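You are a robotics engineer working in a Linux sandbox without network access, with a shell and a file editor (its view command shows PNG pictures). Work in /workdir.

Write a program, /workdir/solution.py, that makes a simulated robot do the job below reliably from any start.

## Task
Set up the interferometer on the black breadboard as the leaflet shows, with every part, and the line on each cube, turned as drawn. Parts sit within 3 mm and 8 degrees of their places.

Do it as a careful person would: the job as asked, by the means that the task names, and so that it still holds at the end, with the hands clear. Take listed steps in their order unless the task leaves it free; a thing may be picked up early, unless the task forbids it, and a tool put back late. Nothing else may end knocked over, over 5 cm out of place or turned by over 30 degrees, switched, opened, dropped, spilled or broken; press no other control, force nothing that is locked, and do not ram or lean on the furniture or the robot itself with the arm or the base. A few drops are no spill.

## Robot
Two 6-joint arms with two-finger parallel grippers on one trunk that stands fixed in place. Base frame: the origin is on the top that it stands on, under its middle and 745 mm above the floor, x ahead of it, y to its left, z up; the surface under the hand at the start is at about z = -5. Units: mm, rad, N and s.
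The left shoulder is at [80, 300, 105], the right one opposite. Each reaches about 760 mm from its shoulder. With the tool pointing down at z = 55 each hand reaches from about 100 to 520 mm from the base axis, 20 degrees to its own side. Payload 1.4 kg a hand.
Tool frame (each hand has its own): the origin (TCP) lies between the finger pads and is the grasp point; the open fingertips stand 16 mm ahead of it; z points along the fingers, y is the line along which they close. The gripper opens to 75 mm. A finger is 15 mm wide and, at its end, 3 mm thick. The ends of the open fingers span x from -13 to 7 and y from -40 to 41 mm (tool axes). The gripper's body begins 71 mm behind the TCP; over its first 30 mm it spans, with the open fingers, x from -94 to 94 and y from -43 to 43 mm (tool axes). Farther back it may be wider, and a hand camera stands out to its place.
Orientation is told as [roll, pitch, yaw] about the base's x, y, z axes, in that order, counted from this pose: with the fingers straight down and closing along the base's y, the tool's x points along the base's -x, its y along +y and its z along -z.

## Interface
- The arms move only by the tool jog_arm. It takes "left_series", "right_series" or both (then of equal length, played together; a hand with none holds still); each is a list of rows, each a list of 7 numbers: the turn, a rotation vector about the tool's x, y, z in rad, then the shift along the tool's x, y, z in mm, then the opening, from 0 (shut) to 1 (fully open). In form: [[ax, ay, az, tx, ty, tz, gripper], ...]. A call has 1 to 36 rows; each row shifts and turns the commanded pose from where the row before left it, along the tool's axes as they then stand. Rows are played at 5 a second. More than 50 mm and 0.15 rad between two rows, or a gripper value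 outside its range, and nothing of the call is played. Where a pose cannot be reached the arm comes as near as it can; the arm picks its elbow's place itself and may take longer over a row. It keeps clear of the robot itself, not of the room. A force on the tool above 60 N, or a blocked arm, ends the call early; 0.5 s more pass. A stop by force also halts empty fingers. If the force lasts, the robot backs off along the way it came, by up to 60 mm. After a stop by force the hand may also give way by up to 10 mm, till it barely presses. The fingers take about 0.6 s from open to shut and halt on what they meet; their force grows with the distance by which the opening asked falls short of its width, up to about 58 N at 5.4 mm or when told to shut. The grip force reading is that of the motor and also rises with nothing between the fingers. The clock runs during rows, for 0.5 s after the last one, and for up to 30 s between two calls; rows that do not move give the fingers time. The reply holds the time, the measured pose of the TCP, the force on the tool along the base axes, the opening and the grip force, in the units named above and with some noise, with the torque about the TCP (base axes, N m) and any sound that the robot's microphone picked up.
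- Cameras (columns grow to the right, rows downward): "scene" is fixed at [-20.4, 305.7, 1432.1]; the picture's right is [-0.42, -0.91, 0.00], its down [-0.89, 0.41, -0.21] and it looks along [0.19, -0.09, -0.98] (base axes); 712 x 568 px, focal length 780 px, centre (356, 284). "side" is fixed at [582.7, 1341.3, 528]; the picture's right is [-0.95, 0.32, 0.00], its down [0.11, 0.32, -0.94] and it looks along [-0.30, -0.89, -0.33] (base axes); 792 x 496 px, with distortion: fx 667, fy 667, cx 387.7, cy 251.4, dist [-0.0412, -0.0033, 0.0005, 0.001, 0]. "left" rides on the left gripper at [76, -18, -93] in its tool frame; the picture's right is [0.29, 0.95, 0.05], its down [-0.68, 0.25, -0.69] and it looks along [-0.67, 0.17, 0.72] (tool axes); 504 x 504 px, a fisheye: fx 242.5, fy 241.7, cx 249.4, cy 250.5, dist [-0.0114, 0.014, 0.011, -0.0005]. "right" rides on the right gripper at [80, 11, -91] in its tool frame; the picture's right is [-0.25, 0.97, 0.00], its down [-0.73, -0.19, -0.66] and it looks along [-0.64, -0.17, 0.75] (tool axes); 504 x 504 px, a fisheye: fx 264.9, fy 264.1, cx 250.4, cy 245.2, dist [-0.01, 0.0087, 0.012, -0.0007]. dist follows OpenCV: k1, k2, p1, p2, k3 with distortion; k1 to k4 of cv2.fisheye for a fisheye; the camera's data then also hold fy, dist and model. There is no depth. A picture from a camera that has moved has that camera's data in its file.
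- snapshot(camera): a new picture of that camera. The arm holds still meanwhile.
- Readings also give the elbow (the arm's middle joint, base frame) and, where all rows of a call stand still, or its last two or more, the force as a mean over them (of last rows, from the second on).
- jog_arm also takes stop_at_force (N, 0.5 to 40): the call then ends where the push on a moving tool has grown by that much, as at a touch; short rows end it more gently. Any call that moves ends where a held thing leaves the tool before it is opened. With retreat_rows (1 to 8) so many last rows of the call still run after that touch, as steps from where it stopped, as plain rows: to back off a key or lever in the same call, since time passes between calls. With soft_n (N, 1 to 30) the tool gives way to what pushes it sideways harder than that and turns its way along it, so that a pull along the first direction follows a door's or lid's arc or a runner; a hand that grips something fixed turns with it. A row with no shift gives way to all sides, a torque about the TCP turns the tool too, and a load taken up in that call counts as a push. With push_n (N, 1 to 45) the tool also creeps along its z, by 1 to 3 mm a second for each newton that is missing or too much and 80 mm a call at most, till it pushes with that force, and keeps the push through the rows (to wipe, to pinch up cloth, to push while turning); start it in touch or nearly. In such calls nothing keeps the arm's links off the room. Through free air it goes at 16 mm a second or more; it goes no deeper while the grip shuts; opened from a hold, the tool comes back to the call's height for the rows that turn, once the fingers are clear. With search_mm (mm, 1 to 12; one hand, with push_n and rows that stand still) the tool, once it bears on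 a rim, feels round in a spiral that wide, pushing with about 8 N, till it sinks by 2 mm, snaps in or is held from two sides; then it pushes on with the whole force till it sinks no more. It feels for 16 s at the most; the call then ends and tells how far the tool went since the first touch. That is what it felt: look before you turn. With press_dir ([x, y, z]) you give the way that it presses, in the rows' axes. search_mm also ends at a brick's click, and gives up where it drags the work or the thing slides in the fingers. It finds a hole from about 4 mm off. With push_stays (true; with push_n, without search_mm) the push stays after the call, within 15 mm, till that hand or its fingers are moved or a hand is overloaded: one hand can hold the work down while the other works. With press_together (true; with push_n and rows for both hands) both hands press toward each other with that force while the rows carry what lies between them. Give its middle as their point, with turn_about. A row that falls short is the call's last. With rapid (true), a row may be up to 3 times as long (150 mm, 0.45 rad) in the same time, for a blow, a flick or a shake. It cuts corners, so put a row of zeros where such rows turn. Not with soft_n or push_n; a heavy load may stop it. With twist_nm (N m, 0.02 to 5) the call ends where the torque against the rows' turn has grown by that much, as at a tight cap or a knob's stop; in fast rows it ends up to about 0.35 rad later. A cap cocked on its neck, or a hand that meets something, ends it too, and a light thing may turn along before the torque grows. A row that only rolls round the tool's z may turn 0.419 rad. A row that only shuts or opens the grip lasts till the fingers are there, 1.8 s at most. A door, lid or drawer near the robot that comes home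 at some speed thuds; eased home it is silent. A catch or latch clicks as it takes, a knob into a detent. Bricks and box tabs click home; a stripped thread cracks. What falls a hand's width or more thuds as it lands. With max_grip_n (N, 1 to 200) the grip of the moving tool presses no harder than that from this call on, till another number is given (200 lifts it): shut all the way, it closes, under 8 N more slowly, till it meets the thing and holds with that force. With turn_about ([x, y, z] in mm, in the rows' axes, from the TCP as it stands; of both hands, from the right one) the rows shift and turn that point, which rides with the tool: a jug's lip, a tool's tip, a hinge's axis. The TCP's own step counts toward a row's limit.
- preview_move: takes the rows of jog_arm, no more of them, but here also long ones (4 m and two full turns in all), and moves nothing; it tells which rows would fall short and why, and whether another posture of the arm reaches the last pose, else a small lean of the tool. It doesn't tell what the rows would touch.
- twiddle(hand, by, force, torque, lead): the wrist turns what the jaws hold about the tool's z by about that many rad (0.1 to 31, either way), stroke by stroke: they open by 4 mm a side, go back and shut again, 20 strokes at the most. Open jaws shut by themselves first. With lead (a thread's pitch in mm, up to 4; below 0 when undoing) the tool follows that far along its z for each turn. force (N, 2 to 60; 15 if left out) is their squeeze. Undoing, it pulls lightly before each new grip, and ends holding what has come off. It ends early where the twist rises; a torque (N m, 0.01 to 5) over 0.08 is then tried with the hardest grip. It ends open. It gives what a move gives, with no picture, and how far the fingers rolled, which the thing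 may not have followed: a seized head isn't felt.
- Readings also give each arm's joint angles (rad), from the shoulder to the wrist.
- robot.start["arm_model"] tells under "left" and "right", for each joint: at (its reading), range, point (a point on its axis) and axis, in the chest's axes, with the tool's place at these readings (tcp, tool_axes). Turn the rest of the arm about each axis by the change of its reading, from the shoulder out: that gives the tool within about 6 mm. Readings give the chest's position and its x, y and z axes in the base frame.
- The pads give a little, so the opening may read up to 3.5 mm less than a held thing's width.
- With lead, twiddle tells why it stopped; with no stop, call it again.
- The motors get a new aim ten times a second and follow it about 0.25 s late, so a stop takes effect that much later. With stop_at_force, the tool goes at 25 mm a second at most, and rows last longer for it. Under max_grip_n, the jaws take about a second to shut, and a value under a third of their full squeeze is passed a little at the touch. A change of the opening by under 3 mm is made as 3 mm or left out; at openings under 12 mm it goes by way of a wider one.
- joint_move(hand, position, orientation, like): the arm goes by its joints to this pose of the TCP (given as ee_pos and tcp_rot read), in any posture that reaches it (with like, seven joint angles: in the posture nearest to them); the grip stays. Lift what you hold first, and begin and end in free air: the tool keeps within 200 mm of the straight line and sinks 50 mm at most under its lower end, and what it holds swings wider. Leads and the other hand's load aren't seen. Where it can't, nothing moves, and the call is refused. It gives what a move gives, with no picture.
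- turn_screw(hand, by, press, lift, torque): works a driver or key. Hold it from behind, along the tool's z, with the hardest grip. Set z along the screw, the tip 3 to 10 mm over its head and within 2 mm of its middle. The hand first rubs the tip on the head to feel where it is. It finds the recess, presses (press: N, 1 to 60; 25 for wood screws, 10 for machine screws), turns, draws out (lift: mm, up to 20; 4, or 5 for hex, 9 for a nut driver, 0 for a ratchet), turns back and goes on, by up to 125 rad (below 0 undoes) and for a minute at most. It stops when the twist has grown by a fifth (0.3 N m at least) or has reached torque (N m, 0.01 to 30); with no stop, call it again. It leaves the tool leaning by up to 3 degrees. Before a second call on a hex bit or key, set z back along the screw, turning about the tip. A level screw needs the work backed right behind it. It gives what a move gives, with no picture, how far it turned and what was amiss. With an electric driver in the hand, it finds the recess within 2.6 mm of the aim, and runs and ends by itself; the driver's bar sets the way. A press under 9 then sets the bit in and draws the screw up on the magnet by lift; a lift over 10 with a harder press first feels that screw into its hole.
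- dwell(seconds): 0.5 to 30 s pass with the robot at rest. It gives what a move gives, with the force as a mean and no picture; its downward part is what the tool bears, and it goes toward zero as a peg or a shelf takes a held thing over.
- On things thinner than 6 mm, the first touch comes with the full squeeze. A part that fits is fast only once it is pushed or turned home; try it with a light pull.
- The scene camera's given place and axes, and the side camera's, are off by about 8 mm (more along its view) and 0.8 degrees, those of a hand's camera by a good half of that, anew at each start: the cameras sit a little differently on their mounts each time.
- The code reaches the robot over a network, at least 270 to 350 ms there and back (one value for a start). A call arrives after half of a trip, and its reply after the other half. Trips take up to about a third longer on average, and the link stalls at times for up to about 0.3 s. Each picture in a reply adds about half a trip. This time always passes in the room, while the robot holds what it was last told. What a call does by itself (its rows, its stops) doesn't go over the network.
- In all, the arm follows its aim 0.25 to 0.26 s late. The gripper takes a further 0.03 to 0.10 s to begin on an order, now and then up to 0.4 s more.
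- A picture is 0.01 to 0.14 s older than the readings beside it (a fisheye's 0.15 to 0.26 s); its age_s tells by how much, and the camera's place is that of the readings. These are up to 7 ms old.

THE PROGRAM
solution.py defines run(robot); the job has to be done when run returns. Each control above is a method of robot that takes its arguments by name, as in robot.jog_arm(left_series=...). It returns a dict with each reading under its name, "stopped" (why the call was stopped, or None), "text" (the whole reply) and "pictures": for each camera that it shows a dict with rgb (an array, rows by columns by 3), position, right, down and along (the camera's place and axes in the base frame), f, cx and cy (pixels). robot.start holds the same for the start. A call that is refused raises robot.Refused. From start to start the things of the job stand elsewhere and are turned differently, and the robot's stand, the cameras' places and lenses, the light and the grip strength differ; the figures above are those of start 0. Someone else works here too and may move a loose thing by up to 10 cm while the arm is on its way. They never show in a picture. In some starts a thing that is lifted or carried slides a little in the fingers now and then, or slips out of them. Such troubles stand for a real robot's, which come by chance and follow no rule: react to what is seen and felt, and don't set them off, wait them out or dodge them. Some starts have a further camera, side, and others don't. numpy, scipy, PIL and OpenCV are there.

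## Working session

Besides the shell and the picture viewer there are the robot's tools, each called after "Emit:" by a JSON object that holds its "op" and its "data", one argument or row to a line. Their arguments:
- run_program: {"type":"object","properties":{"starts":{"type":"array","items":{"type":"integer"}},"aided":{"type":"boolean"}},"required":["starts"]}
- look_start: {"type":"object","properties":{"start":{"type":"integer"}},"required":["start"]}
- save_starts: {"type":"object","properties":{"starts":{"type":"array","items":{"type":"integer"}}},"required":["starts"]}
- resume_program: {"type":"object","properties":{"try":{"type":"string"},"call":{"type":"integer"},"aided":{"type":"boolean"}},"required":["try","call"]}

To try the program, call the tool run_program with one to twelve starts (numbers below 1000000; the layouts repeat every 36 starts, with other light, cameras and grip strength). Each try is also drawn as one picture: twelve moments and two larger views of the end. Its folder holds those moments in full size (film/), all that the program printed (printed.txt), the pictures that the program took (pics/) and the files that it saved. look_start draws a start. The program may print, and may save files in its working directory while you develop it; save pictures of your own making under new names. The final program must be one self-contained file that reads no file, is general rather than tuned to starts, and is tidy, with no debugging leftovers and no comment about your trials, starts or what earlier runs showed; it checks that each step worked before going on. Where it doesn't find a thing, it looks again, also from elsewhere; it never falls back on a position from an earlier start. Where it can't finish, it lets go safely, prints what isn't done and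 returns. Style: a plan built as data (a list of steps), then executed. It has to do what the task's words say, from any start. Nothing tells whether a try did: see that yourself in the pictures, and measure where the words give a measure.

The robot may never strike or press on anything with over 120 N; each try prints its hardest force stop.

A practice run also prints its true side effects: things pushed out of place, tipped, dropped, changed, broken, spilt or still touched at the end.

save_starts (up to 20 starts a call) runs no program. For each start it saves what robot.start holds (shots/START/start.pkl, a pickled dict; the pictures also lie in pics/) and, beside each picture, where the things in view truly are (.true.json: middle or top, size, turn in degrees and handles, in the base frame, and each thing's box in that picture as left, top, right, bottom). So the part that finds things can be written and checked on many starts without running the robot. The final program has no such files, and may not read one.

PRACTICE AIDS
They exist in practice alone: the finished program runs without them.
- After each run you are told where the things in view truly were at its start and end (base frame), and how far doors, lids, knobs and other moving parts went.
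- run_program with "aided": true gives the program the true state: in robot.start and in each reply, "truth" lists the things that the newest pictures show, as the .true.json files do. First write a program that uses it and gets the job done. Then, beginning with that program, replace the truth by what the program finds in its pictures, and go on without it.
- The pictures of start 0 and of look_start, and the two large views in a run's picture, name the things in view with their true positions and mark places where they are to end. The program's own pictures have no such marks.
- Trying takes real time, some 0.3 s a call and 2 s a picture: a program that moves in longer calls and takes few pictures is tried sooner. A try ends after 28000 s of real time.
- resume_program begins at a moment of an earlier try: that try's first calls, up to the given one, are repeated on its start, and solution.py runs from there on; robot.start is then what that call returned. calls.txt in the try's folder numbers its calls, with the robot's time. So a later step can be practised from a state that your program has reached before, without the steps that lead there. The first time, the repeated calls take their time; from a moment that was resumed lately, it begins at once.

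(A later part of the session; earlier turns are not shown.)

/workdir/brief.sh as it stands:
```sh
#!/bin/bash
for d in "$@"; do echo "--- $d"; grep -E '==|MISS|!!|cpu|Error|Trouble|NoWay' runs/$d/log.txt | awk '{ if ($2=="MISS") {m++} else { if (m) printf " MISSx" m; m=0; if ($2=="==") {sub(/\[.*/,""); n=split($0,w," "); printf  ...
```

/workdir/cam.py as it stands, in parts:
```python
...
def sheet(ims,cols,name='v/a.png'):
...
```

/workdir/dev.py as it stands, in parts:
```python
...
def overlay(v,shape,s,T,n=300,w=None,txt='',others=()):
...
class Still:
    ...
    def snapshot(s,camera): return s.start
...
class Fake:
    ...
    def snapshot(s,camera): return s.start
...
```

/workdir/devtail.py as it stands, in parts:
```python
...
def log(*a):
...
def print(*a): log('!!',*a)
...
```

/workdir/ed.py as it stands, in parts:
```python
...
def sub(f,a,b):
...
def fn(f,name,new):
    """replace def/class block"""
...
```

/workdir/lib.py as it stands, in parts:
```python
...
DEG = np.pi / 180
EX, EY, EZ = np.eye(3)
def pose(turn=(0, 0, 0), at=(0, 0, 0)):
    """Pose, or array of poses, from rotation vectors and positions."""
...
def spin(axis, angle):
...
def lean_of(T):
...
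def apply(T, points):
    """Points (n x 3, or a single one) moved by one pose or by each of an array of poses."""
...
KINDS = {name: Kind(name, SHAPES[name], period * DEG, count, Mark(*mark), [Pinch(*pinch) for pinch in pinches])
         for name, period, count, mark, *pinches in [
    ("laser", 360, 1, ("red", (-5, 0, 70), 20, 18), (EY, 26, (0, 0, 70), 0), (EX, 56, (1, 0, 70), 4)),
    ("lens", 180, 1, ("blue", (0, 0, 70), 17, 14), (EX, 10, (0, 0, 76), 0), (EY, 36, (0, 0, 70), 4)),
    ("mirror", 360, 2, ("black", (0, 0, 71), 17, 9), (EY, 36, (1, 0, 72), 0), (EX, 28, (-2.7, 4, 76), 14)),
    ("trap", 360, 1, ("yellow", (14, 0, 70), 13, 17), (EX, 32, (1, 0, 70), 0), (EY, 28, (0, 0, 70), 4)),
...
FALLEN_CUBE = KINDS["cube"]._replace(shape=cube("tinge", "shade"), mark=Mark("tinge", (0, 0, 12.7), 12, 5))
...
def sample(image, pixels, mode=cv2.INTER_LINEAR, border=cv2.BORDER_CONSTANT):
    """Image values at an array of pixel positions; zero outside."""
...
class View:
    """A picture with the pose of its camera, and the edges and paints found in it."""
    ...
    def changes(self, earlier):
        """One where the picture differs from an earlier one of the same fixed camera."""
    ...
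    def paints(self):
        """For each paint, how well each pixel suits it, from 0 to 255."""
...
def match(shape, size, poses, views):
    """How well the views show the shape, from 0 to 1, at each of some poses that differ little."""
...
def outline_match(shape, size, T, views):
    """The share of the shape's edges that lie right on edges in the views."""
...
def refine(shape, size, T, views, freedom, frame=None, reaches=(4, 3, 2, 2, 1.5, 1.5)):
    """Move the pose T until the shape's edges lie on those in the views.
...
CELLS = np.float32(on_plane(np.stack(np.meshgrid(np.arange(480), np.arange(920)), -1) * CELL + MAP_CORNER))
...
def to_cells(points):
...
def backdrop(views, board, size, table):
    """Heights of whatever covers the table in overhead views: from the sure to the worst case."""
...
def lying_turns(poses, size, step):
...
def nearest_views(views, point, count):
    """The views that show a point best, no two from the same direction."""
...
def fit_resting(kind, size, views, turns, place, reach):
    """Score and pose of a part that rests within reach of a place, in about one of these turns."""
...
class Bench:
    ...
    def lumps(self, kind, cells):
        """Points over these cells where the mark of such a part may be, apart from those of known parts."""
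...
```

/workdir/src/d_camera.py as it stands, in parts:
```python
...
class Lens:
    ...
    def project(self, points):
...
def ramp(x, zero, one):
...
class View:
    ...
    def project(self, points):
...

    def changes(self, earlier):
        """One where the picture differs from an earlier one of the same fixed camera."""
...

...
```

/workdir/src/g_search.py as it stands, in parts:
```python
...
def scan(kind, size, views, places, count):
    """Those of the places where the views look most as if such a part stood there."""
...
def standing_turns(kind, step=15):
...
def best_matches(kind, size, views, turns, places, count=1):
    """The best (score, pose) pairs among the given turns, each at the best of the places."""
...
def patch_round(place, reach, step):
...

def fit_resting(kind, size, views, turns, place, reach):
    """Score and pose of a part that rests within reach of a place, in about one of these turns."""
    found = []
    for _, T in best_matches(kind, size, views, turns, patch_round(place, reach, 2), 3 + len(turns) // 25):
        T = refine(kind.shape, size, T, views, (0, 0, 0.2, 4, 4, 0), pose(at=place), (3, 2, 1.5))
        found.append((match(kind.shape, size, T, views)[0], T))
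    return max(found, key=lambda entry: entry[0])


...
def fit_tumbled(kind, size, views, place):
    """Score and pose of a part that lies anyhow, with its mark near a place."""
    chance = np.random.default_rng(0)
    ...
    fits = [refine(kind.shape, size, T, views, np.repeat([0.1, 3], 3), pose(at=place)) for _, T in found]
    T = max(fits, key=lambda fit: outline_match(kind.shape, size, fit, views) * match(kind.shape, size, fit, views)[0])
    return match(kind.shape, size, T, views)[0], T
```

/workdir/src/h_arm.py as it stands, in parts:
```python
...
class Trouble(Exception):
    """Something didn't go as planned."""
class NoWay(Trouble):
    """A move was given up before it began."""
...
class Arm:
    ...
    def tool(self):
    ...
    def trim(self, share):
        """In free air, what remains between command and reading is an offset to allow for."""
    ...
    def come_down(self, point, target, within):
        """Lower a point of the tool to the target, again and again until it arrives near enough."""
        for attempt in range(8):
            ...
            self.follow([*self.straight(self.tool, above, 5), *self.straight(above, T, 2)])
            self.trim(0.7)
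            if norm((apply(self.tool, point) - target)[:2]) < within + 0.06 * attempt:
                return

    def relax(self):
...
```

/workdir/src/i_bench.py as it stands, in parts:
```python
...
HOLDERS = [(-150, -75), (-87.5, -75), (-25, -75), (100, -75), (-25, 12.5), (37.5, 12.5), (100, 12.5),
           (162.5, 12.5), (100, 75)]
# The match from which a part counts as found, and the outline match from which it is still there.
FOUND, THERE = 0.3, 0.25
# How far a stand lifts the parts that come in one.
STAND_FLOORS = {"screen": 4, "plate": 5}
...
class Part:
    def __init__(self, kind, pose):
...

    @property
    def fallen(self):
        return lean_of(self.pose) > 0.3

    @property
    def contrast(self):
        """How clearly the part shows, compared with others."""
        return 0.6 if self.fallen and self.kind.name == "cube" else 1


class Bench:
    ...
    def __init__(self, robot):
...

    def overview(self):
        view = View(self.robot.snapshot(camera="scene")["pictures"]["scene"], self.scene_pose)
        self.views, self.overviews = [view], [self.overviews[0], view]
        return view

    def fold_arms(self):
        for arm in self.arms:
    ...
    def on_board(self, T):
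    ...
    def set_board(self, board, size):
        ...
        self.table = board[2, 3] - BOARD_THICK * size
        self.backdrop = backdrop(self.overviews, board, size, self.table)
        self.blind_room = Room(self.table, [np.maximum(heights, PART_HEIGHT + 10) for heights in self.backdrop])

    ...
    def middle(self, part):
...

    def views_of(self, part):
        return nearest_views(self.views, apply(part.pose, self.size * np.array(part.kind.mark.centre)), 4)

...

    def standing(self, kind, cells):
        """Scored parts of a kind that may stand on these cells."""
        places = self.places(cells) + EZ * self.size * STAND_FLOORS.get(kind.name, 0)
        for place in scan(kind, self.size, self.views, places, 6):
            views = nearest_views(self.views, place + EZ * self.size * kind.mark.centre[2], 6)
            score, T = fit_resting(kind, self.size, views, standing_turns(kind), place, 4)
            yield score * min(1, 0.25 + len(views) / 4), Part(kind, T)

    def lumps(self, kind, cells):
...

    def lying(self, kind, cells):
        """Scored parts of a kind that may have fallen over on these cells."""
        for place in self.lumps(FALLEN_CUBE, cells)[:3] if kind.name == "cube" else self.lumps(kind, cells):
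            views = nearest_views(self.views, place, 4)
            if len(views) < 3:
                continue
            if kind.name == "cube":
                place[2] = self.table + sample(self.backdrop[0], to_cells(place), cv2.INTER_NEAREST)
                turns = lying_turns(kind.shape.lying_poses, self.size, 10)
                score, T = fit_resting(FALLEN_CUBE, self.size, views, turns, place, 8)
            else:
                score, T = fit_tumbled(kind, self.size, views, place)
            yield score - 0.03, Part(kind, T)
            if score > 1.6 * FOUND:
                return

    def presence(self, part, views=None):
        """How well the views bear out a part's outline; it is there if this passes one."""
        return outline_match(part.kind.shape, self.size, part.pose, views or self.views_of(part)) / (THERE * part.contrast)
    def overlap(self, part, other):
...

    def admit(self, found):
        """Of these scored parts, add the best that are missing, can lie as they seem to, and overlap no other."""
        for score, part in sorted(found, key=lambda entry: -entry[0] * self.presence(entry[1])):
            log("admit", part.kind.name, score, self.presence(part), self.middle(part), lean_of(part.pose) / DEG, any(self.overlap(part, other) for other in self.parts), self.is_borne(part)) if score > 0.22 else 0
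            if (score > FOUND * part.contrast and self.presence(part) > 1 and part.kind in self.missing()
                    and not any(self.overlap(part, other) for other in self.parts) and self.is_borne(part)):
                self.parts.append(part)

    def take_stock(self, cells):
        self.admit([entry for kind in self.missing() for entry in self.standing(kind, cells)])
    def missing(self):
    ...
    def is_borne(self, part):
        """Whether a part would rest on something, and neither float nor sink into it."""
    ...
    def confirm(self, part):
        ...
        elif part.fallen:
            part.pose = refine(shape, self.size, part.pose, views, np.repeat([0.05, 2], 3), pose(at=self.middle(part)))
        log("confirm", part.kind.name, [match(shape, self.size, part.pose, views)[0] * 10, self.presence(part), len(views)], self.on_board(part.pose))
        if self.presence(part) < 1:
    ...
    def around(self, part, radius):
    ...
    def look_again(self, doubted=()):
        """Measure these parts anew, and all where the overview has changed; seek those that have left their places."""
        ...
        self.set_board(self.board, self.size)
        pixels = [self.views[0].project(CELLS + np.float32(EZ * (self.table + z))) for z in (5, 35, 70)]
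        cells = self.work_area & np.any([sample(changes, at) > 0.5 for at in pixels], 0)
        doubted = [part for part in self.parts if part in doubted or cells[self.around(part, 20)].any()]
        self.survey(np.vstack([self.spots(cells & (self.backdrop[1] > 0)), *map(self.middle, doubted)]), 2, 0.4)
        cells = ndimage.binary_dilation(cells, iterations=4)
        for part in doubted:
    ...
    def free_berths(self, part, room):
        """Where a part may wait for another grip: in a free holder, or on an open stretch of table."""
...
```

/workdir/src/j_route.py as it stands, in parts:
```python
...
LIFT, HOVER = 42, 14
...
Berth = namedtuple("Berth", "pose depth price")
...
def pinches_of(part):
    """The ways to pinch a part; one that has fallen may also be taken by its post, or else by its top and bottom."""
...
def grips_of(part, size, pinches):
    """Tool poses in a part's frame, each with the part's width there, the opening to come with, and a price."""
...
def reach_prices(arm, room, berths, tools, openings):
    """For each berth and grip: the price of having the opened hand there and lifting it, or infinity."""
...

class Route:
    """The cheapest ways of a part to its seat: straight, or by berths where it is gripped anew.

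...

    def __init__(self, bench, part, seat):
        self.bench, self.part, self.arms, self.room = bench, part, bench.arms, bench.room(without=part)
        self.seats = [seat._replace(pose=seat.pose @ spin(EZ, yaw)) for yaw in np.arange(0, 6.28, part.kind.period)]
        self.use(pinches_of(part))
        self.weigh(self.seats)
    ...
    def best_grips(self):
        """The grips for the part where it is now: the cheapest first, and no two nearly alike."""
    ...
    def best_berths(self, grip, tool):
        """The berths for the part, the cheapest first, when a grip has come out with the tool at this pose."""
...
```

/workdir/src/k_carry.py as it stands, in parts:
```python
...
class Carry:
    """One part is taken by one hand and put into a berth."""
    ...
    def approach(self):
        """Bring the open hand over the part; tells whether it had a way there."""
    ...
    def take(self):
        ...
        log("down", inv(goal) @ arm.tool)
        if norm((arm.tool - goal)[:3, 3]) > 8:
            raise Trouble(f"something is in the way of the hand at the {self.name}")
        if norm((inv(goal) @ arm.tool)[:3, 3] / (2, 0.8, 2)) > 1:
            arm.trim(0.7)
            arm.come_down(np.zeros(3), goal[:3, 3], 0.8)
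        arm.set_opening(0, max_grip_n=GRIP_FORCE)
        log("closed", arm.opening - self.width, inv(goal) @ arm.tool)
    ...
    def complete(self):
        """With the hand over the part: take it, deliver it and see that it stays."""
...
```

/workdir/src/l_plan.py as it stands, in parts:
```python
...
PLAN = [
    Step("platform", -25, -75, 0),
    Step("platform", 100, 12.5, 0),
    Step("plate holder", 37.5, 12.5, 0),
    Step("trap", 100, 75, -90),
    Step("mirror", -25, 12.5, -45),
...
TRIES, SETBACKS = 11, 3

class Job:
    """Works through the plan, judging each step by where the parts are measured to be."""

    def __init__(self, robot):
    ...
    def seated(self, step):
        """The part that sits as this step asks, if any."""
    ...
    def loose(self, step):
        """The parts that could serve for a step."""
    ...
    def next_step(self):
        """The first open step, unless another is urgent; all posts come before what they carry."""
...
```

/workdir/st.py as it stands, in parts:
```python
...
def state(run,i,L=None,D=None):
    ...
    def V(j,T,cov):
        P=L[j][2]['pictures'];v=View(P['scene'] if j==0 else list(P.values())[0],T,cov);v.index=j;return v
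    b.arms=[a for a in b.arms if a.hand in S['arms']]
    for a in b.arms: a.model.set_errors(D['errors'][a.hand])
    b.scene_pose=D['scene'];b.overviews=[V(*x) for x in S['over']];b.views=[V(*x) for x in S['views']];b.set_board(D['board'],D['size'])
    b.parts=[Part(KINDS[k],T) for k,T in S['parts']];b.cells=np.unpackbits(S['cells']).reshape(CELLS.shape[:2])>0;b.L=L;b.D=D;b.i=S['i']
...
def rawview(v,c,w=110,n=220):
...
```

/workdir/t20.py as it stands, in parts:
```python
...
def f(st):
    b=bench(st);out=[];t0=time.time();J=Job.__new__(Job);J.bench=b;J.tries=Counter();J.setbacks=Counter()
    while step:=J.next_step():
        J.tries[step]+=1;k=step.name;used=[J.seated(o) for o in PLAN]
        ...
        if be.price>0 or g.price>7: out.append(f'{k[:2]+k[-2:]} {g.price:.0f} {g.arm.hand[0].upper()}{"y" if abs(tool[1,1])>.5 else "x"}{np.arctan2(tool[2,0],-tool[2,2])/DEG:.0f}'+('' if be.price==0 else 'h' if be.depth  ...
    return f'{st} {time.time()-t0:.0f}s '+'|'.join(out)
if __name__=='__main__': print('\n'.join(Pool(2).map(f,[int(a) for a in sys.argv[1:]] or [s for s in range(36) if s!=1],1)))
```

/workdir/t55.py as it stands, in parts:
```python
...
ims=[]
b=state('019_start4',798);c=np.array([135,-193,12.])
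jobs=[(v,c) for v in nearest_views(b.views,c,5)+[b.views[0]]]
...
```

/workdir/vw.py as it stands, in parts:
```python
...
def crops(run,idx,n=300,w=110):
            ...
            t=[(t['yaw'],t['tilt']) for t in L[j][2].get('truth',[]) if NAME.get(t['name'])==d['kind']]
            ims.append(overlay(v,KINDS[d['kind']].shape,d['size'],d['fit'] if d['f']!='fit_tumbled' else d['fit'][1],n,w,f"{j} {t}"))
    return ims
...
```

```bash
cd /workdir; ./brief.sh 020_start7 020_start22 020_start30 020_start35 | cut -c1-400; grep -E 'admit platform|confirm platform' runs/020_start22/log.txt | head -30
```

```text
--- 020_start7
 | 161 platform l 3.28/-24
187 !! Setback: no hand can get at a platform.
 | 222 plate-h l 2.63/-24 | 243 trap l 2.38/-36 | 266 mirror l 1.47/-36 MISSx1 | 298 screen l 1.41/-18 | 318 mirror l 3.92/6 MISSx2 | 353 lens l 2.32/-12 | 374 laser l 3.01/0 | 393 platform l 13.31/-24 | 393 platform l 16.30/-42 MISSx3 | 443 plate l 4.21/-30 | 463 cube l 9.00/0 | 484 cube l 6.21/-18
552 !! All parts are seated as drawn.
552 cpu 133.98 MB 676.46
--- 020_start22
 | 161 platform l 4.20/-30
167 !! Setback: the platform isn't where it was expected.
 | 288 platform l 6.63/-42 | 315 platform r 147.48/-130
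323 !! Setback: the platform isn't where it was expected.
 | 377 platform r 33.23/-120
384 !! Setback: the platform isn't where it was expected.
 | 413 platform r 35.24/-120
423 !! Setback: the fingers didn't close on the platform.
 | 452 platform r 43.51/114
462 !! Setback: the fingers didn't close on the platform.
 | 504 platform r 46.63/-114
512 !! Setback: the platform isn't where it was expected.
 | 535 platform r 57.73/-114
543 !! Setback: the platform isn't where it was expected.
 | 582 platform r 52.67/-120
597 !! Setback: the fingers didn't close on the platform.
 | 625 platform r 46.30/114
631 !! Setback: the platform isn't where it was expected.
 | 654 platform r 53.00/114
662 !! Setback: the platform isn't where it was expected.
 | 768 platform r 34.72/108
779 !! Setback: the fingers didn't close on the platform.
 | 825 platform r 35.93/114
833 !! Setback: the platform isn't where it was expected.
 | 859 plate-h r 3.71/-30 | 884 trap r 2.33/-36 | 908 mirror l 4.25/-12 | 932 screen l 1.77/-30 MISSx1 | 962 mirror l 3.59/-18 | 984 lens l 1.54/-18 | 1005 laser l 2.74/-12 | 1030 cube l 6.08/-18 | 1057 plate r 6.24/-36
1120 !! Not done: the platform at (100, 12.5), the cube at (100, 12.5).
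1120 cpu 583.10 MB 966.08
--- 020_start30
 | 152 platform r 2.63/-30 MISSx1 | 183 platform r 3.88/-30 MISSx1 | 215 plate-h r 3.79/0 MISSx2 | 256 trap r 7.59/-48 MISSx1 | 287 mirror r 1.27/-18
311 !! Setback: no hand can get at a screen.
 | 417 mirror r 2.73/-30 | 443 lens r 6.71/-30 | 467 laser l 3.28/-30 | 491 screen r 1.65/-30 MISSx1 | 534 cube r 11.87/-42 MISSx7 | 623 plate r 5.27/-24
644 !! Setback: no hand can get at a cube.
694 !! Setback: no hand can get at a cube.
729 !! Setback: no hand can get at a cube.
795 !! Not done: the cube at (-25, -75).
795 cpu 278.77 MB 972.42
--- 020_start35
 | 161 laser l 1.70/-24 | 183 mirror l 2.89/0 | 207 platform l 3.60/-30 | 231 platform l 5.38/-36 | 255 plate-h r 4.80/-30 MISSx1 | 286 trap r 6.22/-18 | 308 trap r 2.12/0 | 330 screen r 1.65/-48
337 !! Setback: something is in the way of the hand at the screen.
 | 384 screen l 4.78/-12 MISSx2 | 421 screen r 0.46/-30 MISSx1 | 453 mirror r 1.75/-36 | 477 lens l 1.63/-18 | 498 cube r 4.61/-18 | 520 cube r 9.14/0 | 541 plate r 4.77/-12
611 !! All parts are seated as drawn.
611 cpu 144.19 MB 720.58
161 admit platform 0.59 1.91 [194.1 254.2 25.3] 0.00 0.00 1.00
161 admit platform 0.44 1.60 [520.8 -82.0 25.3] 0.00 0.00 1.00
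196 confirm platform [0.6 0.3 4.0] [0.0 0.0 77.5 -98.1 -125.2 -11.9]
221 admit platform 0.34 1.00 [193.9 360.7 48.2] 147.54 0.00 1.00
221 admit platform 0.23 1.24 [170.8 327.3 12.3] 87.03 0.00 1.00
221 admit platform 0.24 0.59 [92.4 775.1 17.9] 108.86 0.00 0.00
221 admit platform 0.25 0.28 [93.9 701.3 81.6] 155.86 0.00 0.00
285 admit platform 0.45 1.70 [521.2 -81.9 25.3] 0.00 1.00 1.00
288 admit platform 0.45 1.70 [521.2 -81.9 25.3] 0.00 1.00 1.00
288 admit platform 0.40 1.36 [609.4 109.6 2.2] 108.04 0.00 0.00
288 admit platform 0.37 1.05 [321.0 -439.2 33.1] 145.98 0.00 1.00
288 admit platform 0.28 0.91 [428.2 -371.5 36.6] 142.98 0.00 1.00
288 admit platform 0.24 1.06 [364.2 -516.0 34.2] 153.95 0.00 1.00
288 admit platform 0.28 0.87 [574.4 287.0 1.9] 16.13 0.00 0.00
288 admit platform 0.22 0.68 [174.1 83.4 -10.2] 20.21 0.00 0.00
358 confirm platform [5.6 2.0 3.0] [0.0 0.0 179.0 -25.0 -75.7 4.3]
358 confirm platform [2.7 0.7 4.0] [-85.8 -147.8 -52.2 641.9 -55.9 51.5]
377 admit platform 0.49 0.97 [247.4 187.5 36.5] 0.00 1.00 1.00
377 admit platform 0.37 1.22 [321.1 -431.3 46.1] 171.13 0.00 1.00
377 admit platform 0.39 1.11 [323.8 -432.1 42.4] 167.15 1.00 1.00
377 admit platform 0.26 1.18 [358.9 -501.3 45.1] 156.05 0.00 1.00
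377 admit platform 0.25 0.77 [11.3 766.7 24.9] 161.58 0.00 1.00
377 admit platform 0.27 0.67 [341.2 -404.1 45.0] 143.52 0.00 1.00
413 confirm platform [3.5 1.1 3.0] [170.1 47.1 7.3 636.9 -35.1 74.1]
452 confirm platform [3.9 1.2 3.0] [170.9 50.2 8.6 642.6 -33.7 72.2]
488 confirm platform [3.3 0.9 4.0] [169.9 53.1 9.3 645.5 -31.3 71.9]
504 admit platform 0.36 1.19 [345.1 -447.9 38.4] 160.69 0.00 1.00
504 admit platform 0.26 0.99 [352.0 -514.0 -7.5] 9.36 0.00 0.00
504 admit platform 0.24 0.74 [92.2 751.3 26.4] 147.62 0.00 1.00
504 admit platform 0.23 0.72 [307.1 -363.7 26.5] 164.97 0.00 1.00
```

```bash
cd /workdir && cat > t57.py <<'E'
from st import *
ims=[]
for i in (221,288):
    b=state('020_start22',i);k=KINDS['platform']
    P=b.lumps(k,b.cells);print(np.round(P).tolist(),b.cells.sum())
    place=np.array([171,329,10.])
    V=nearest_views(b.views,place,5);g=np.r_[place[:2],b.table]
    s,T=fit_resting(k,b.size,V,lying_turns(k.shape.lying_poses,b.size,10),g,20)
    print(s,apply(T,k.shape.middle),apply(T,k.mark.centre),lean_of(T)/DEG,[round(outline_match(k.shape,b.size,T,[v]),2).item() for v in V],[round(match(k.shape,b.size,T,[v])[0],2).item() for v in V])
    ims+=[overlay(v,k.shape,b.size,T,200,110) for v in (V*5)[:5]]
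    if i==221: ims+=[sample(v.rgb,rawview(v,apply(T,k.shape.middle*b.size),110,200),cv2.INTER_CUBIC) for v in (V*5)[:5]]+[np.dstack([sample(v.paints['alloy']*(1-v.bare_table),rawview(v,apply(T,k.shape.middle*b.size),110,200))]*3) for v in (V*5)[:5]]
cam.sheet(ims,5)
E
python3 t57.py
```

```text
[[155.0, 335.0, 24.0], [40.0, 680.0, 94.0], [20.0, 685.0, 94.0], [90.0, 745.0, 24.0], [-72.0, 700.0, 69.0], [-65.0, 715.0, 34.0], [180.0, 320.0, -1.0], [200.0, 360.0, 29.0], [85.0, 720.0, 49.0], [-10.0, 390.0, 89.0]] 17892
0.22646429855445294 [167.71 332.03   8.03] [143.7  341.67  13.73] 77.57354886328008 [0.3, 0.35, 0.29, 0.32, 0.29] [0.29, 0.26, 0.17, 0.18, 0.23]
[[180.0, 75.0, 9.0], [190.0, -50.0, 9.0], [565.0, 275.0, 40.0], [330.0, -445.0, 19.0], [40.0, 680.0, 94.0], [25.0, 680.0, 94.0], [355.0, -510.0, 29.0], [580.0, 110.0, 4.0], [430.0, -360.0, 24.0]] 171931
0.22646429855445294 [167.71 332.03   8.03] [143.7  341.67  13.73] 77.57354886328008 [0.3, 0.35, 0.29, 0.32, 0.29] [0.29, 0.26, 0.17, 0.18, 0.23]
```

View /workdir/v/a.png

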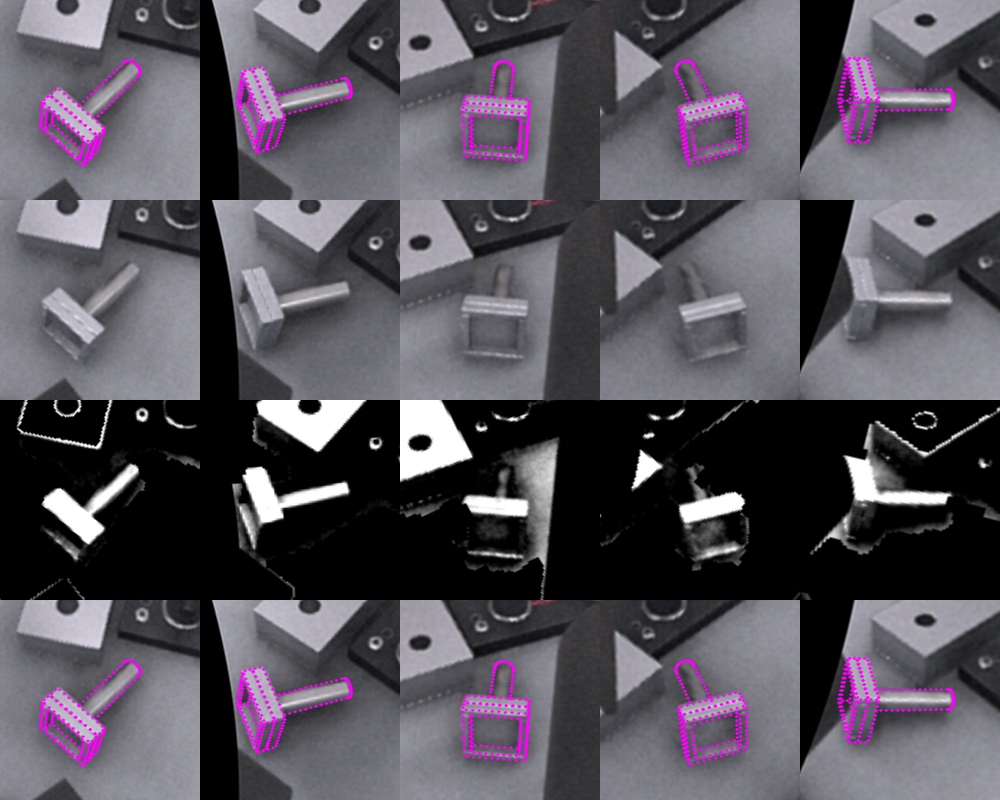

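```bash
cd /workdir && cat > t58.py <<'E'
from st import *
ims=[]
for run,i in (('020_start22',221),('019_start4',737)):
    b=state(run,i);o=b.overviews[-1];L=b.L
    js=[j for j,(n,k,r) in enumerate(L) if j and 'scene' in r.get('pictures',{}) and j<o.index];print(js,o.index)
    first=View(L[js[0]][2]['pictures']['scene'],o.T)
    c=first.changes(o);im=o.rgb.copy();im[c>0]=im[c>0]//2+np.uint8([120,0,0]);ims.append(im)
cam.sheet(ims,2)
E
python3 t58.py
```

```text
[3] 170
[3, 167, 202, 498] 692
```

View /workdir/v/a.png

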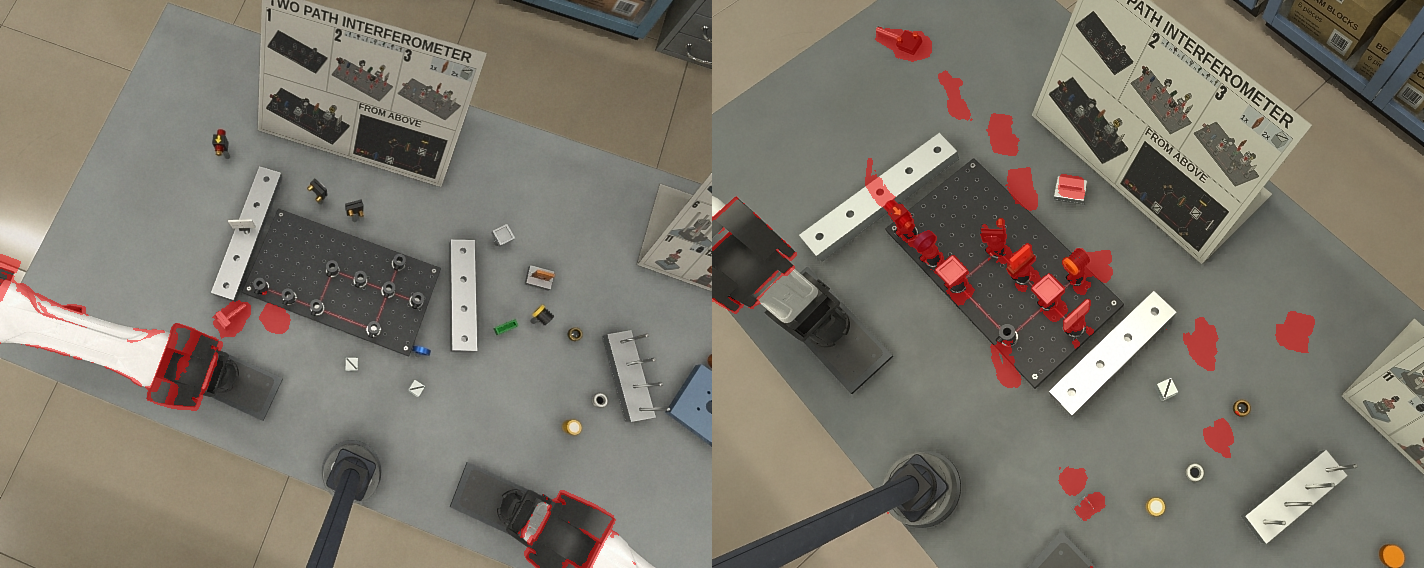

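```bash
cd /workdir; awk '$1>=330 && $1<=345' runs/020_start35/log.txt | cut -c1-150; cat runs/020_*/log.txt | grep ' down ' | tr -d '[]' | awk '{print sqrt($6*$6+$7*$7+$8*$8)}' | sort -n | tail -8 | xargs; python3 - <<'E'
import pickle
L=pickle.load(open('runs/020_start35/log.pkl','rb'))
for i in range(331,339): print(i,L[i][0],[L[i][2].get('right_'+k) for k in('ee_pos','contact_force','joint angles')])
E
cat src/l_plan.py | sed -n 28,125p
```

```text
330 look 1.23 [0.0 0.0 -0.3 -0.2 -0.1 0.2]
330 == screen right 1.65 4.20 -48.00 77.00 [353.6 237.9 7.6]
333 look 1.83 [0.0 0.0 0.9 0.7 1.5 -0.3]
334 down [-0.2 0.7 0.1 6.9 1.2 4.1]
337 !! Setback: something is in the way of the hand at the screen.
3.40588 3.54824 3.8223 4.08534 4.32897 4.39773 6.58787 8.11542
331 preview_move [None, None, None]
332 jog_arm [[362.6, 243.1, 159.3], [-3.8, -5.9, -2.1], [1.011, 0.88, 0.0, 0.649, 0.738, 1.306, -0.278]]
333 snapshot [None, None, None]
334 jog_arm [[358.3, 242.9, 91.3], [3.6, 5.0, 0.7], [1.014, 0.834, 0.0, 0.986, 0.471, 1.292, -0.29]]
335 jog_arm [[359.4, 242.2, 90.0], [1.9, 3.8, 1.7], [1.012, 0.836, 0.0, 0.99, 0.466, 1.295, -0.291]]
336 jog_arm [[359.4, 242.2, 89.9], [1.4, 3.6, 0.8], [1.012, 0.836, 0.0, 0.99, 0.466, 1.295, -0.291]]
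337 jog_arm [[362.4, 239.3, 141.0], [-4.0, -6.0, -1.6], [1.007, 0.848, 0.0, 0.768, 0.668, 1.295, -0.295]]
338 preview_move [None, None, None]
    """Works through the plan, judging each step by where the parts are measured to be."""

    def __init__(self, robot):
        self.bench = Bench(robot)
        self.tries, self.setbacks = Counter(), Counter()

    def seat(self, step):
        """The berth that a step fills; None while the part that is to carry it is missing."""
        bench = self.bench
        T = bench.board @ upright(bench.size * np.array([step.x, step.y, 0]), step.turn * DEG)
        if step.base:
            base = self.seated(Step(step.base, step.x, step.y, 0))
            if not base:
                return None
            T = T @ spin(EZ, wrap(yaw_of(base.pose) - yaw_of(T), base.kind.period))
        floor, rim = bench.size * np.array(SOCKETS[step.base])
        return Berth(T @ shift(z=floor), rim - floor, 0)

    def seated(self, step):
        """The part that sits as this step asks, if any."""
        for part in self.bench.parts:
            if part.kind.name == step.name and self.seat(step):
                gap = inv(self.seat(step).pose) @ part.pose
                centre = self.bench.size * np.array(part.kind.mark.centre)
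                turn = max(lean_of(gap), abs(wrap(yaw_of(gap), part.kind.period)))
                if norm(apply(gap, centre) - centre) < SEATED_WITHIN and turn < TURNED_WITHIN:
                    return part
        return None

    def loose(self, step):
        """The parts that could serve for a step."""
        used = [self.seated(other) for other in PLAN if other.name == step.name]
        return [part for part in self.bench.parts if part.kind.name == step.name and part not in used]

    def urgency(self, part):
        """From 0 to 1: how much a part near the holders is in danger of being walled in."""
        return ramp(norm(self.bench.on_board(part.pose)[:2, 3] - HOLDERS, axis=1).min(), 85, 0)

    def next_step(self):
        """The first open step, unless another is urgent; all posts come before what they carry."""
        steps = [step for step in PLAN if self.tries[step] < TRIES and self.setbacks[step] < SETBACKS
                 and self.seat(step) and not self.seated(step)]
        return min(steps, default=None, key=lambda step: (
            bool(step.base), self.setbacks[step], -max(map(self.urgency, self.loose(step)), default=0)))

    def begin_carry(self, step):
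        """Bring a hand over a part for this step, by the cheapest route that it can start on."""
        routes = [Route(self.bench, part, self.seat(step)) for part in self.loose(step)]
        choices = [(grip.price - 20 * self.urgency(route.part), route, grip) for route in routes for grip in route.best_grips()]
        for _, route, grip in sorted(choices, key=lambda choice: choice[0])[:12]:
            carry = Carry(self.bench, route, grip)
            log("==", step.name, grip.arm.hand, grip.price, grip.width, np.arctan2(grip.tool[2, 0], -grip.tool[2, 2]) / DEG, grip.tool[2, 3], route.part.pose[:3, 3])
            if carry.approach():
                return carry
        raise NoWay(f"no hand can get at a {step.name}")

    def attempt(self, step):
        """Carry a part to this step's seat, or to a berth on the way there."""
        self.tries[step] += 1
        carry = None
        try:
            carry = self.begin_carry(step)
            carry.complete()
            if not carry.part.fallen:
                return
        except Trouble as trouble:
            print(f"Setback: {trouble}.")
            self.setbacks[step] += not carry
        self.bench.look_again([carry.part] if carry else self.loose(step))

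    def work(self):
        bench = self.bench
        bench.fold_arms()
        bench.calibrate()
        try:
            bench.find_parts()
            while self.next_step():
                while step := self.next_step():
                    self.attempt(step)
                bench.look_again()
        finally:
            bench.park(bench.room())


def run(robot):
    job = Job(robot)
    try:
        job.work()
    except (Trouble, robot.Refused) as trouble:
        print(f"Giving up: {trouble}.")
    undone = [f"the {step.name} at ({step.x}, {step.y})" for step in PLAN if not job.seated(step)]
    print("Not done: " + ", ".join(undone) + "." if undone else "All parts are seated as drawn.")
```

```bash
cd /workdir && python3 - <<'E'
from ed import *
sub('k_carry.py','''        if norm((arm.tool - goal)[:3, 3]) > 8:
            raise Trouble(f"something is in the way of the hand at the {self.name}")
        if norm((inv(goal) @ arm.tool)[:3, 3] / (2, 0.8, 2)) > 1:
            arm.trim(0.7)
            arm.come_down(np.zeros(3), goal[:3, 3], 0.8)
''','''        gap = (inv(goal) @ arm.tool)[:3, 3]
        if norm(gap / (2, 0.8, 2)) > 1 and norm(gap) < 14:
            arm.trim(0.7)
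            arm.come_down(np.zeros(3), goal[:3, 3], 0.8)
        if norm((arm.tool - goal)[:3, 3]) > 6:
            raise Trouble(f"something is in the way of the hand at the {self.name}")
''')
sub('h_arm.py','''            self.trim(0.7)
            if norm((apply(self.tool, point) - target)[:2]) < within + 0.06 * attempt:
                return
''','''            gap = apply(self.tool, point) - target
            if attempt and norm(gap) > 7:
                return
            self.trim(0.7)
            if norm(gap[:2]) < within + 0.06 * attempt:
                return
''')
sub('h_arm.py','again and again until it arrives near enough.','again and again until it arrives near enough or is blocked.')
# change gate
sub('i_bench.py','return 0.6 if self.fallen and self.kind.name == "cube" else 1','return 0.65 if self.fallen else 1')
fn('i_bench.py','contrast','')
s=open('src/i_bench.py').read().replace('''> 0.3

    @property
class''','''> 0.3


class''');open('src/i_bench.py','w').write(s)
fn('i_bench.py','overview','''
    def overview(self):
        view = View(self.robot.snapshot(camera="scene")["pictures"]["scene"], self.scene_pose)
        self.views, self.overviews = [view], self.overviews[:2] + [view]
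        return view
''')
sub('i_bench.py','backdrop(self.overviews, board','backdrop([self.overviews[0], self.overviews[-1]], board')
fn('i_bench.py','lying','''
    def lying(self, kind, cells):
        """Parts of a kind that may have fallen over on these cells."""
        look = FALLEN_CUBE if kind.name == "cube" else kind
        turns = lying_turns(kind.shape.lying_poses, self.size, 10)
        turns = pose(at=-apply(turns, self.size * np.array(look.mark.centre)) * (1, 1, 0)) @ turns
        for place in self.lumps(look, cells):
            views = nearest_views(self.views, place, 4)
            if len(views) < 3:
                continue
            ground = np.r_[place[:2], self.table + sample(self.backdrop[0], to_cells(place), cv2.INTER_NEAREST)]
            flat = Part(kind, fit_resting(look, self.size, views, turns, ground, 12)[1])
            free = Part(kind, fit_tumbled(kind, self.size, views, place)) if look is kind else flat
            part = free if self.merit(free) > 1.2 * self.merit(flat) else flat
            yield part
            if self.merit(part) > 3:
                return
''')
fn('i_bench.py','standing','''
    def standing(self, kind, cells):
        """Parts of a kind that may stand on these cells."""
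        places = self.places(cells) + EZ * self.size * STAND_FLOORS.get(kind.name, 0)
        for place in scan(kind, self.size, self.views, places, 6):
            views = nearest_views(self.views, place + EZ * self.size * kind.mark.centre[2], 6)
            yield Part(kind, fit_resting(kind, self.size, views, standing_turns(kind), place, 4)[1])
''')
s=open('src/i_bench.py').read().replace(', 12)[1])',', 12))').replace('place, 4)[1])','place, 4))');open('src/i_bench.py','w').write(s)
fn('g_search.py','fit_resting','''
def fit_resting(kind, size, views, turns, place, reach):
    """Pose of a part that rests within reach of a place, in about one of these turns."""
    fits = [refine(kind.shape, size, T, views, (0, 0, 0.2, 4, 4, 0), pose(at=place), (3, 2, 1.5))
            for _, T in best_matches(kind, size, views, turns, patch_round(place, reach, 2), 3 + len(turns) // 25)]
    return max(fits, key=lambda fit: match(kind.shape, size, fit, views)[0])
''')
sub('g_search.py','"""Score and pose of a part that lies anyhow','"""Pose of a part that lies anyhow')
sub('g_search.py','''    T = max(fits, key=lambda fit: outline_match(kind.shape, size, fit, views) * match(kind.shape, size, fit, views)[0])
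    return match(kind.shape, size, T, views)[0], T
''','''    return max(fits, key=lambda fit: outline_match(kind.shape, size, fit, views) * match(kind.shape, size, fit, views)[0])
''')
fn('i_bench.py','presence','''
    def presence(self, part, views):
        """How well the views bear out a part's outline; it is still there if this passes one."""
        return outline_match(part.kind.shape, self.size, part.pose, views) / (0.17 if part.fallen else 0.25)

    def novelty(self, part):
        """The share of a part that lies where the overview is no longer as it was at first."""
        skin = apply(part.pose, self.size * part.kind.shape.skin)
        return sample(self.overviews[-1].changes(self.overviews[1]), self.overviews[-1].project(skin)).mean()

    def merit(self, part):
        """How well the views show a part that isn't known yet; it counts as found if this passes one."""
        views = self.views_of(part, 5)
        shape = (FALLEN_CUBE if part.fallen and part.kind.name == "cube" else part.kind).shape
        seen = match(shape, self.size, part.pose, views)[0] * outline_match(shape, self.size, part.pose, views)
        needed = np.interp(self.novelty(part), (0.55, 0.85), (0.15, 0.05) if part.fallen else (0.09, 0.07))
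        return seen * min(1, 0.25 + len(views) / 4) / needed
''')
sub('i_bench.py','''    def views_of(self, part):
        return nearest_views(self.views, apply(part.pose, self.size * np.array(part.kind.mark.centre)), 4)''','''    def views_of(self, part, count=4):
        return nearest_views(self.views, apply(part.pose, self.size * np.array(part.kind.mark.centre)), count)''')
sub('i_bench.py','''# The match from which a part counts as found, and the outline match from which it is still there.
FOUND, THERE = 0.3, 0.25
''','')
fn('i_bench.py','admit','''
    def admit(self, found):
        """Of these parts, add the best seen that are missing, can lie as they seem to, and overlap no other."""
        for part in sorted(found, key=self.merit, reverse=True):
            log("admit", part.kind.name, self.merit(part), self.novelty(part), self.middle(part), lean_of(part.pose) / DEG, any(self.overlap(part, other) for other in self.parts), self.is_borne(part)) if self.merit(part) > 0.6 else 0
            if (self.merit(part) > 1 and part.kind in self.missing()
                    and not any(self.overlap(part, other) for other in self.parts) and self.is_borne(part)):
                self.parts.append(part)
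''')
sub('i_bench.py','''            part.pose = refine(shape, self.size, part.pose, views, np.repeat([0.05, 2], 3), pose(at=self.middle(part)))
''','''            free = refine(shape, self.size, part.pose, views, np.repeat([0.1, 3], 3), pose(at=self.middle(part)))
            if self.merit(Part(part.kind, free)) > 1.2 * self.merit(part):
                part.pose = free
''')
s=open('src/i_bench.py').read().replace('self.presence(part)','self.presence(part, views)');open('src/i_bench.py','w').write(s)
sub('i_bench.py','''        pixels = [self.views[0].project(CELLS + np.float32(EZ * (self.table + z))) for z in (5, 35, 70)]
        cells = self.work_area & np.any([sample(changes, at) > 0.5 for at in pixels], 0)
        doubted = [part for part in self.parts if part in doubted or cells[self.around(part, 20)].any()]
''','''        pixels = [self.views[0].project(CELLS + np.float32(EZ * (self.table + z))) for z in (5, 35, 70)]
        stirred, cells = (self.work_area & np.any([sample(mask, at) > 0.5 for at in pixels], 0)
                          for mask in (changes, cv2.morphologyEx(changes, cv2.MORPH_OPEN, np.ones((7, 7)))))
        doubted = [part for part in self.parts if part in doubted or stirred[self.around(part, 20)].any()]
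''')
sub('d_camera.py','''    def changes(self''','''    @lru_cache(maxsize=2)
    def changes(self''')
# route with seats
sub('j_route.py','''    def __init__(self, bench, part, seat):
        self.bench, self.part, self.arms, self.room = bench, part, bench.arms, bench.room(without=part)
        self.seats = [seat._replace(pose=seat.pose @ spin(EZ, yaw)) for yaw in np.arange(0, 6.28, part.kind.period)]
''','''    def __init__(self, bench, part, seats):
        self.bench, self.part, self.seats = bench, part, seats
        self.arms, self.room = bench.arms, bench.room(without=part)
''')
sub('j_route.py','''class Route:''','''def taking_price(bench, part):
    """The price of the easiest grip on a part, within bounds."""
    tools, _, openings, prices = grips_of(part, bench.size, pinches_of(part))
    room, here = bench.room(without=part), [Berth(part.pose, LIFT - HOVER, 0)]
    return min(np.min(prices + reach_prices(arm, room, here, tools, openings), initial=60) for arm in bench.arms)


class Route:''')
sub('j_route.py','"""The cheapest ways of a part to its seat:','"""The cheapest ways of a part to one of some seats:')
fn('l_plan.py','urgency','''
    def with_posts(self):
        """The bench as it will be when all posts are in."""
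        bench = copy.copy(self.bench)
        bench.parts = [Part(KINDS[step.name], self.seat(step).pose) for step in PLAN if not step.base]
        return bench

    def urgency(self, part):
        """From 0 to 1: how much a part is in the way of the posts, or in danger of being walled in by them."""
        nearness = ramp(norm(self.bench.on_board(part.pose)[:2, 3] - HOLDERS, axis=1).min(), 85, 0)
        return max(nearness, ramp(taking_price(self.with_posts(), part) - taking_price(self.bench, part), 4, 24))

    def waiting_places(self, part):
        """Berths on the table from which a part can well be taken when all posts are in."""
        later = self.with_posts()
        berths = [Berth(berth.pose @ turn, 0, 0) for berth in self.bench.free_berths(part, self.bench.room(without=part))[:8]
                  for turn in standing_turns(part.kind, 45)]
        return sorted(berths, key=lambda berth: taking_price(later, Part(part.kind, berth.pose)))[:8]
''')
fn('l_plan.py','next_step','''
    def is_hopeless(self, aim):
        return self.tries[aim] >= TRIES or self.setbacks[aim] >= SETBACKS

    def next_errand(self):
        """The first open step, unless another is urgent; all posts come before what they carry."""
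        steps = [step for step in PLAN if self.seat(step) and not self.seated(step) and not self.is_hopeless(step)]
        if not steps:
            return None
        urgency = {part: self.urgency(part) for part in {part for step in PLAN for part in self.loose(step)}}
        step = min(steps, key=lambda step: (
            bool(step.base), self.setbacks[step], -max(map(urgency.get, self.loose(step)), default=0)))
        for part in urgency:
            if not (step.base or part.has_post or self.tries[part]) and urgency[part] > 0.5:
                return Errand(part, {part: 0}, self.waiting_places(part))
        seat, turns = self.seat(step), spin(EZ, np.arange(0, 6.28, KINDS[step.name].period))
        return Errand(step, {part: urgency[part] for part in self.loose(step)},
                      [seat._replace(pose=seat.pose @ turn) for turn in turns])
''')
fn('l_plan.py','begin_carry','''
    def begin_carry(self, errand):
        """Bring a hand over a part for this errand, by the cheapest route that it can start on."""
        routes = [Route(self.bench, part, errand.seats) for part in errand.parts]
        choices = [(grip.price - 20 * errand.parts[route.part], route, grip) for route in routes for grip in route.best_grips()]
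        for _, route, grip in sorted(choices, key=lambda choice: choice[0])[:12]:
            carry = Carry(self.bench, route, grip)
            log("==", route.part.kind.name + "!" * int(route.anyhow), grip.arm.hand, grip.price, grip.width, np.arctan2(grip.tool[2, 0], -grip.tool[2, 2]) / DEG, grip.tool[2, 3], route.part.pose[:3, 3])
            if carry.approach():
                return carry
        raise NoWay("no hand can get at the part" if routes else "a part hasn't been found")
''')
fn('l_plan.py','attempt','''
    def attempt(self, errand):
        """Carry a part to one of the errand's seats, or to a berth on the way there."""
        self.tries[errand.aim] += 1
        carry = None
        try:
            carry = self.begin_carry(errand)
            carry.complete()
            if not carry.part.fallen:
                return
        except Trouble as trouble:
            print(f"Setback: {trouble}.")
            self.setbacks[errand.aim] += not carry
            if isinstance(trouble, NoWay) and errand.parts and not carry and self.setbacks[errand.aim] == 1:
                return
        self.bench.look_again([carry.part] if carry else list(errand.parts))
''')
sub('l_plan.py','''            while self.next_step():
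                while step := self.next_step():
                    self.attempt(step)
''','''            while self.next_errand():
                while errand := self.next_errand():
                    self.attempt(errand)
''')
sub('l_plan.py','''

class Job:''','''# What is to be done next: its aim, the parts that may serve with their urgencies, and where one is to go.
Errand = namedtuple("Errand", "aim parts seats")


class Job:''')
s=open('t20.py').read()
a=s.index('    while step:=');b=s.index("    return f'{st}")
s=s[:a]+'''    while e:=J.next_errand():
        J.tries[e.aim]+=1;k=e.aim.name if isinstance(e.aim,Step) else 'ASIDE'
        R=[Route(b,p,e.seats) for p in e.parts]
        C=sorted([(r,g) for r in R for g in r.best_grips()],key=lambda c:c[1].price-20*e.parts[c[0].part])
        if not C:
            J.setbacks[e.aim]+=2;out.append(f'{k} NO '+' '.join(f'{r.part.pose[:2,3].round()} {r.taking.min():.0f}' for r in R));continue
        r,g=C[0];be=r.best_berths(g,g.tool)[0];r.part.pose=be.pose;tool=g.tool
        if be.price>0 or g.price>11 or k=='ASIDE': out.append(f'{k[:2]+k[-2:]} {g.price:.0f} {g.arm.hand[0].upper()}{"y" if abs(tool[1,1])>.5 else "x"}{np.arctan2(tool[2,0],-tool[2,2])/DEG:.0f}'+('' if be.price==0 else 'h' if be.depth else 'T'))
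'''+s[b:]
open('t20.py','w').write(s)
s=open('vw.py').read().replace("d['fit'] if d['f']!='fit_tumbled' else d['fit'][1]","d['fit']");open('vw.py','w').write(s)
s=open('st.py').read().replace("b.views=[V(*x)","b.overviews[1:-1]=[V(3,D['scene'],())]*(S['over'][-1][0]>3);b.views=[V(*x)");open('st.py','w').write(s)
E
grep -n "class Part" -A14 src/i_bench.py; ./build.sh; export OMP_NUM_THREADS=1; time python3 t20.py | cut -c1-200;  python3 t56.py 020_start22:221 020_start22:288 019_start4:737 019_start4:536 019_start6:488 019_start10:408 019_start11:429 019_start11:158
```

```text
19:class Part:
20-    def __init__(self, kind, pose):
21-        self.kind, self.pose = kind, pose
22-        self.has_post = "steel" in kind.shape.paints
23-
24-    @property
25-    def fallen(self):
26-        return lean_of(self.pose) > 0.3
27-
28-
29-class Bench:
30-    """The arms, the board and the things around them, as far as they have been measured."""
31-
32-    def __init__(self, robot):
33-        self.robot = robot
0 9s cube 10 Ry-36T
2 9s 
3 13s trap 5 Lx-30h|laer 5 Ly-36h
4 12s lens 5 Rx-48h|laer 8 Ry-18T
5 9s laer 7 Ry-42h
6 10s cube 10 Ry-42T
7 8s platform NO [559. 419.] inf|platform NO [559. 419.] inf
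8 9s laer 5 Ry-30h
9 8s plrm 12 Rx30
10 9s mior 5 Ry-42h
11 11s trap NO [ 405. -329.] inf|mior 5 Ly-24h|trap NO [ 405. -329.] inf|plate NO [ 430. -402.] inf|plate NO [ 430. -402.] inf
12 11s mirror NO [ 204. -203.] inf|laer 4 Ry-12h|mirror NO [ 204. -203.] inf|cube 23 Ry-12
13 11s plrm 13 Lx-42|laer 8 Ly-48h
14 9s 
15 12s trap 7 Lx-42h|cube 36 Ry-30
16 12s pler 11 Rx-18|scen 4 Lx-18h|mior 8 Ry-24h|cube 15 Ry-30T
17 10s cube 10 Rx-18T
18 10s laer 9 Ry-6T
19 10s cube 10 Rx-12T
20 10s 
21 10s cube 11 Ly-36T
22 14s mior 16 Ly-42h|laser NO [471. 493.] inf|laser NO [471. 493.] inf
23 11s laer 10 Ly-18h
24 15s mior 4 Ly-24h
25 11s plrm 6 Ly-6h
26 11s mior 5 Ry-24h|cube 9 Rx-24T
27 14s trap 10 Ly-54h|scen 9 Lx48h
28 12s mior 5 Ry-0h|laer 6 Ry-42h
29 10s mior 4 Ly-18h
30 14s ASDE 22 Rx-18T|cube 17 Rx6
31 10s cube 10 Ry-36T
32 10s lens NO |lens NO |cube 14 Rx24T|cube 10 Rx-36T
33 13s trap 10 Ly-12h|mior 7 Ry-12h|cube 14 Ry-42T
34 17s mior 5 Ly-30h|trap 5 Rx-24h|cube 13 Rx-42T
35 15s mior 4 Ly-24h|platform NO [630. 233.] inf|trap NO [ 509. -238.] inf|platform NO [630. 233.] inf|trap NO [ 509. -238.] inf
-- 020_start22 221 ['platform']
admit platform 1.96 0.99 [170.56 332.4    7.58] 77.57 0.0 1.0
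admit platform 0.62 0.84 [191.11 321.66   7.19] 121.41 0.0 0.0
45.130420446395874
[np.float64(0.29), np.float64(0.38), np.float64(0.27), np.float64(0.36)]
-- 020_start22 288 ['platform']
admit platform 2.14 0.0 [521.23 -81.87  25.27] 0.0 1.0 1.0
admit platform 0.72 0.0 [574.21 286.67   2.17] 15.9 0.0 0.0
admit platform 0.65 0.0 [609.58 108.29   2.79] 108.84 0.0 0.0
74.33967137336731
-- 019_start4 737 ['cube']
admit cube 0.71 0.57 [ 131.83 -192.26   12.05] 90.0 0.0 1.0
17.981392860412598
-- 019_start4 536 ['mirror']
admit mirror 1.07 0.93 [339.17 192.65  55.74] 0.0 1.0 1.0
admit mirror 4.6 0.99 [517.83 645.73  12.56] 89.1 0.0 1.0
20.4686222076416
[np.float64(0.38), np.float64(0.41), np.float64(0.55), np.float64(0.46)]
-- 019_start6 488 ['screen']
admit screen 3.29 0.96 [439.19 492.57   2.59] 90.39 0.0 1.0
11.401366472244263
[np.float64(0.31), np.float64(0.51), np.float64(0.22), np.float64(0.38)]
-- 019_start10 408 ['trap']
admit trap 6.12 0.99 [444.25 175.51   6.68] 83.41 0.0 1.0
12.093599557876587
[np.float64(0.56), np.float64(0.59), np.float64(0.46)]
-- 019_start11 429 ['mirror']
admit mirror 5.29 1.0 [ 95.34 137.81   7.59] 80.82 0.0 1.0
54.83603858947754
[np.float64(0.42), np.float64(0.47), np.float64(0.37), np.float64(0.49)]
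-- 019_start11 158 ['mirror']
admit mirror 2.1 0.0 [ 39.1  144.82  40.56] 0.0 1.0 1.0
admit mirror 1.59 0.0 [  10.31 -106.11   40.56] 0.0 0.0 1.0
49.88032364845276
[np.float64(0.43), np.float64(0.34), np.float64(0.39), np.float64(0.3)]
real	3m22.388s
user	6m36.054s
sys	0m2.478s
```

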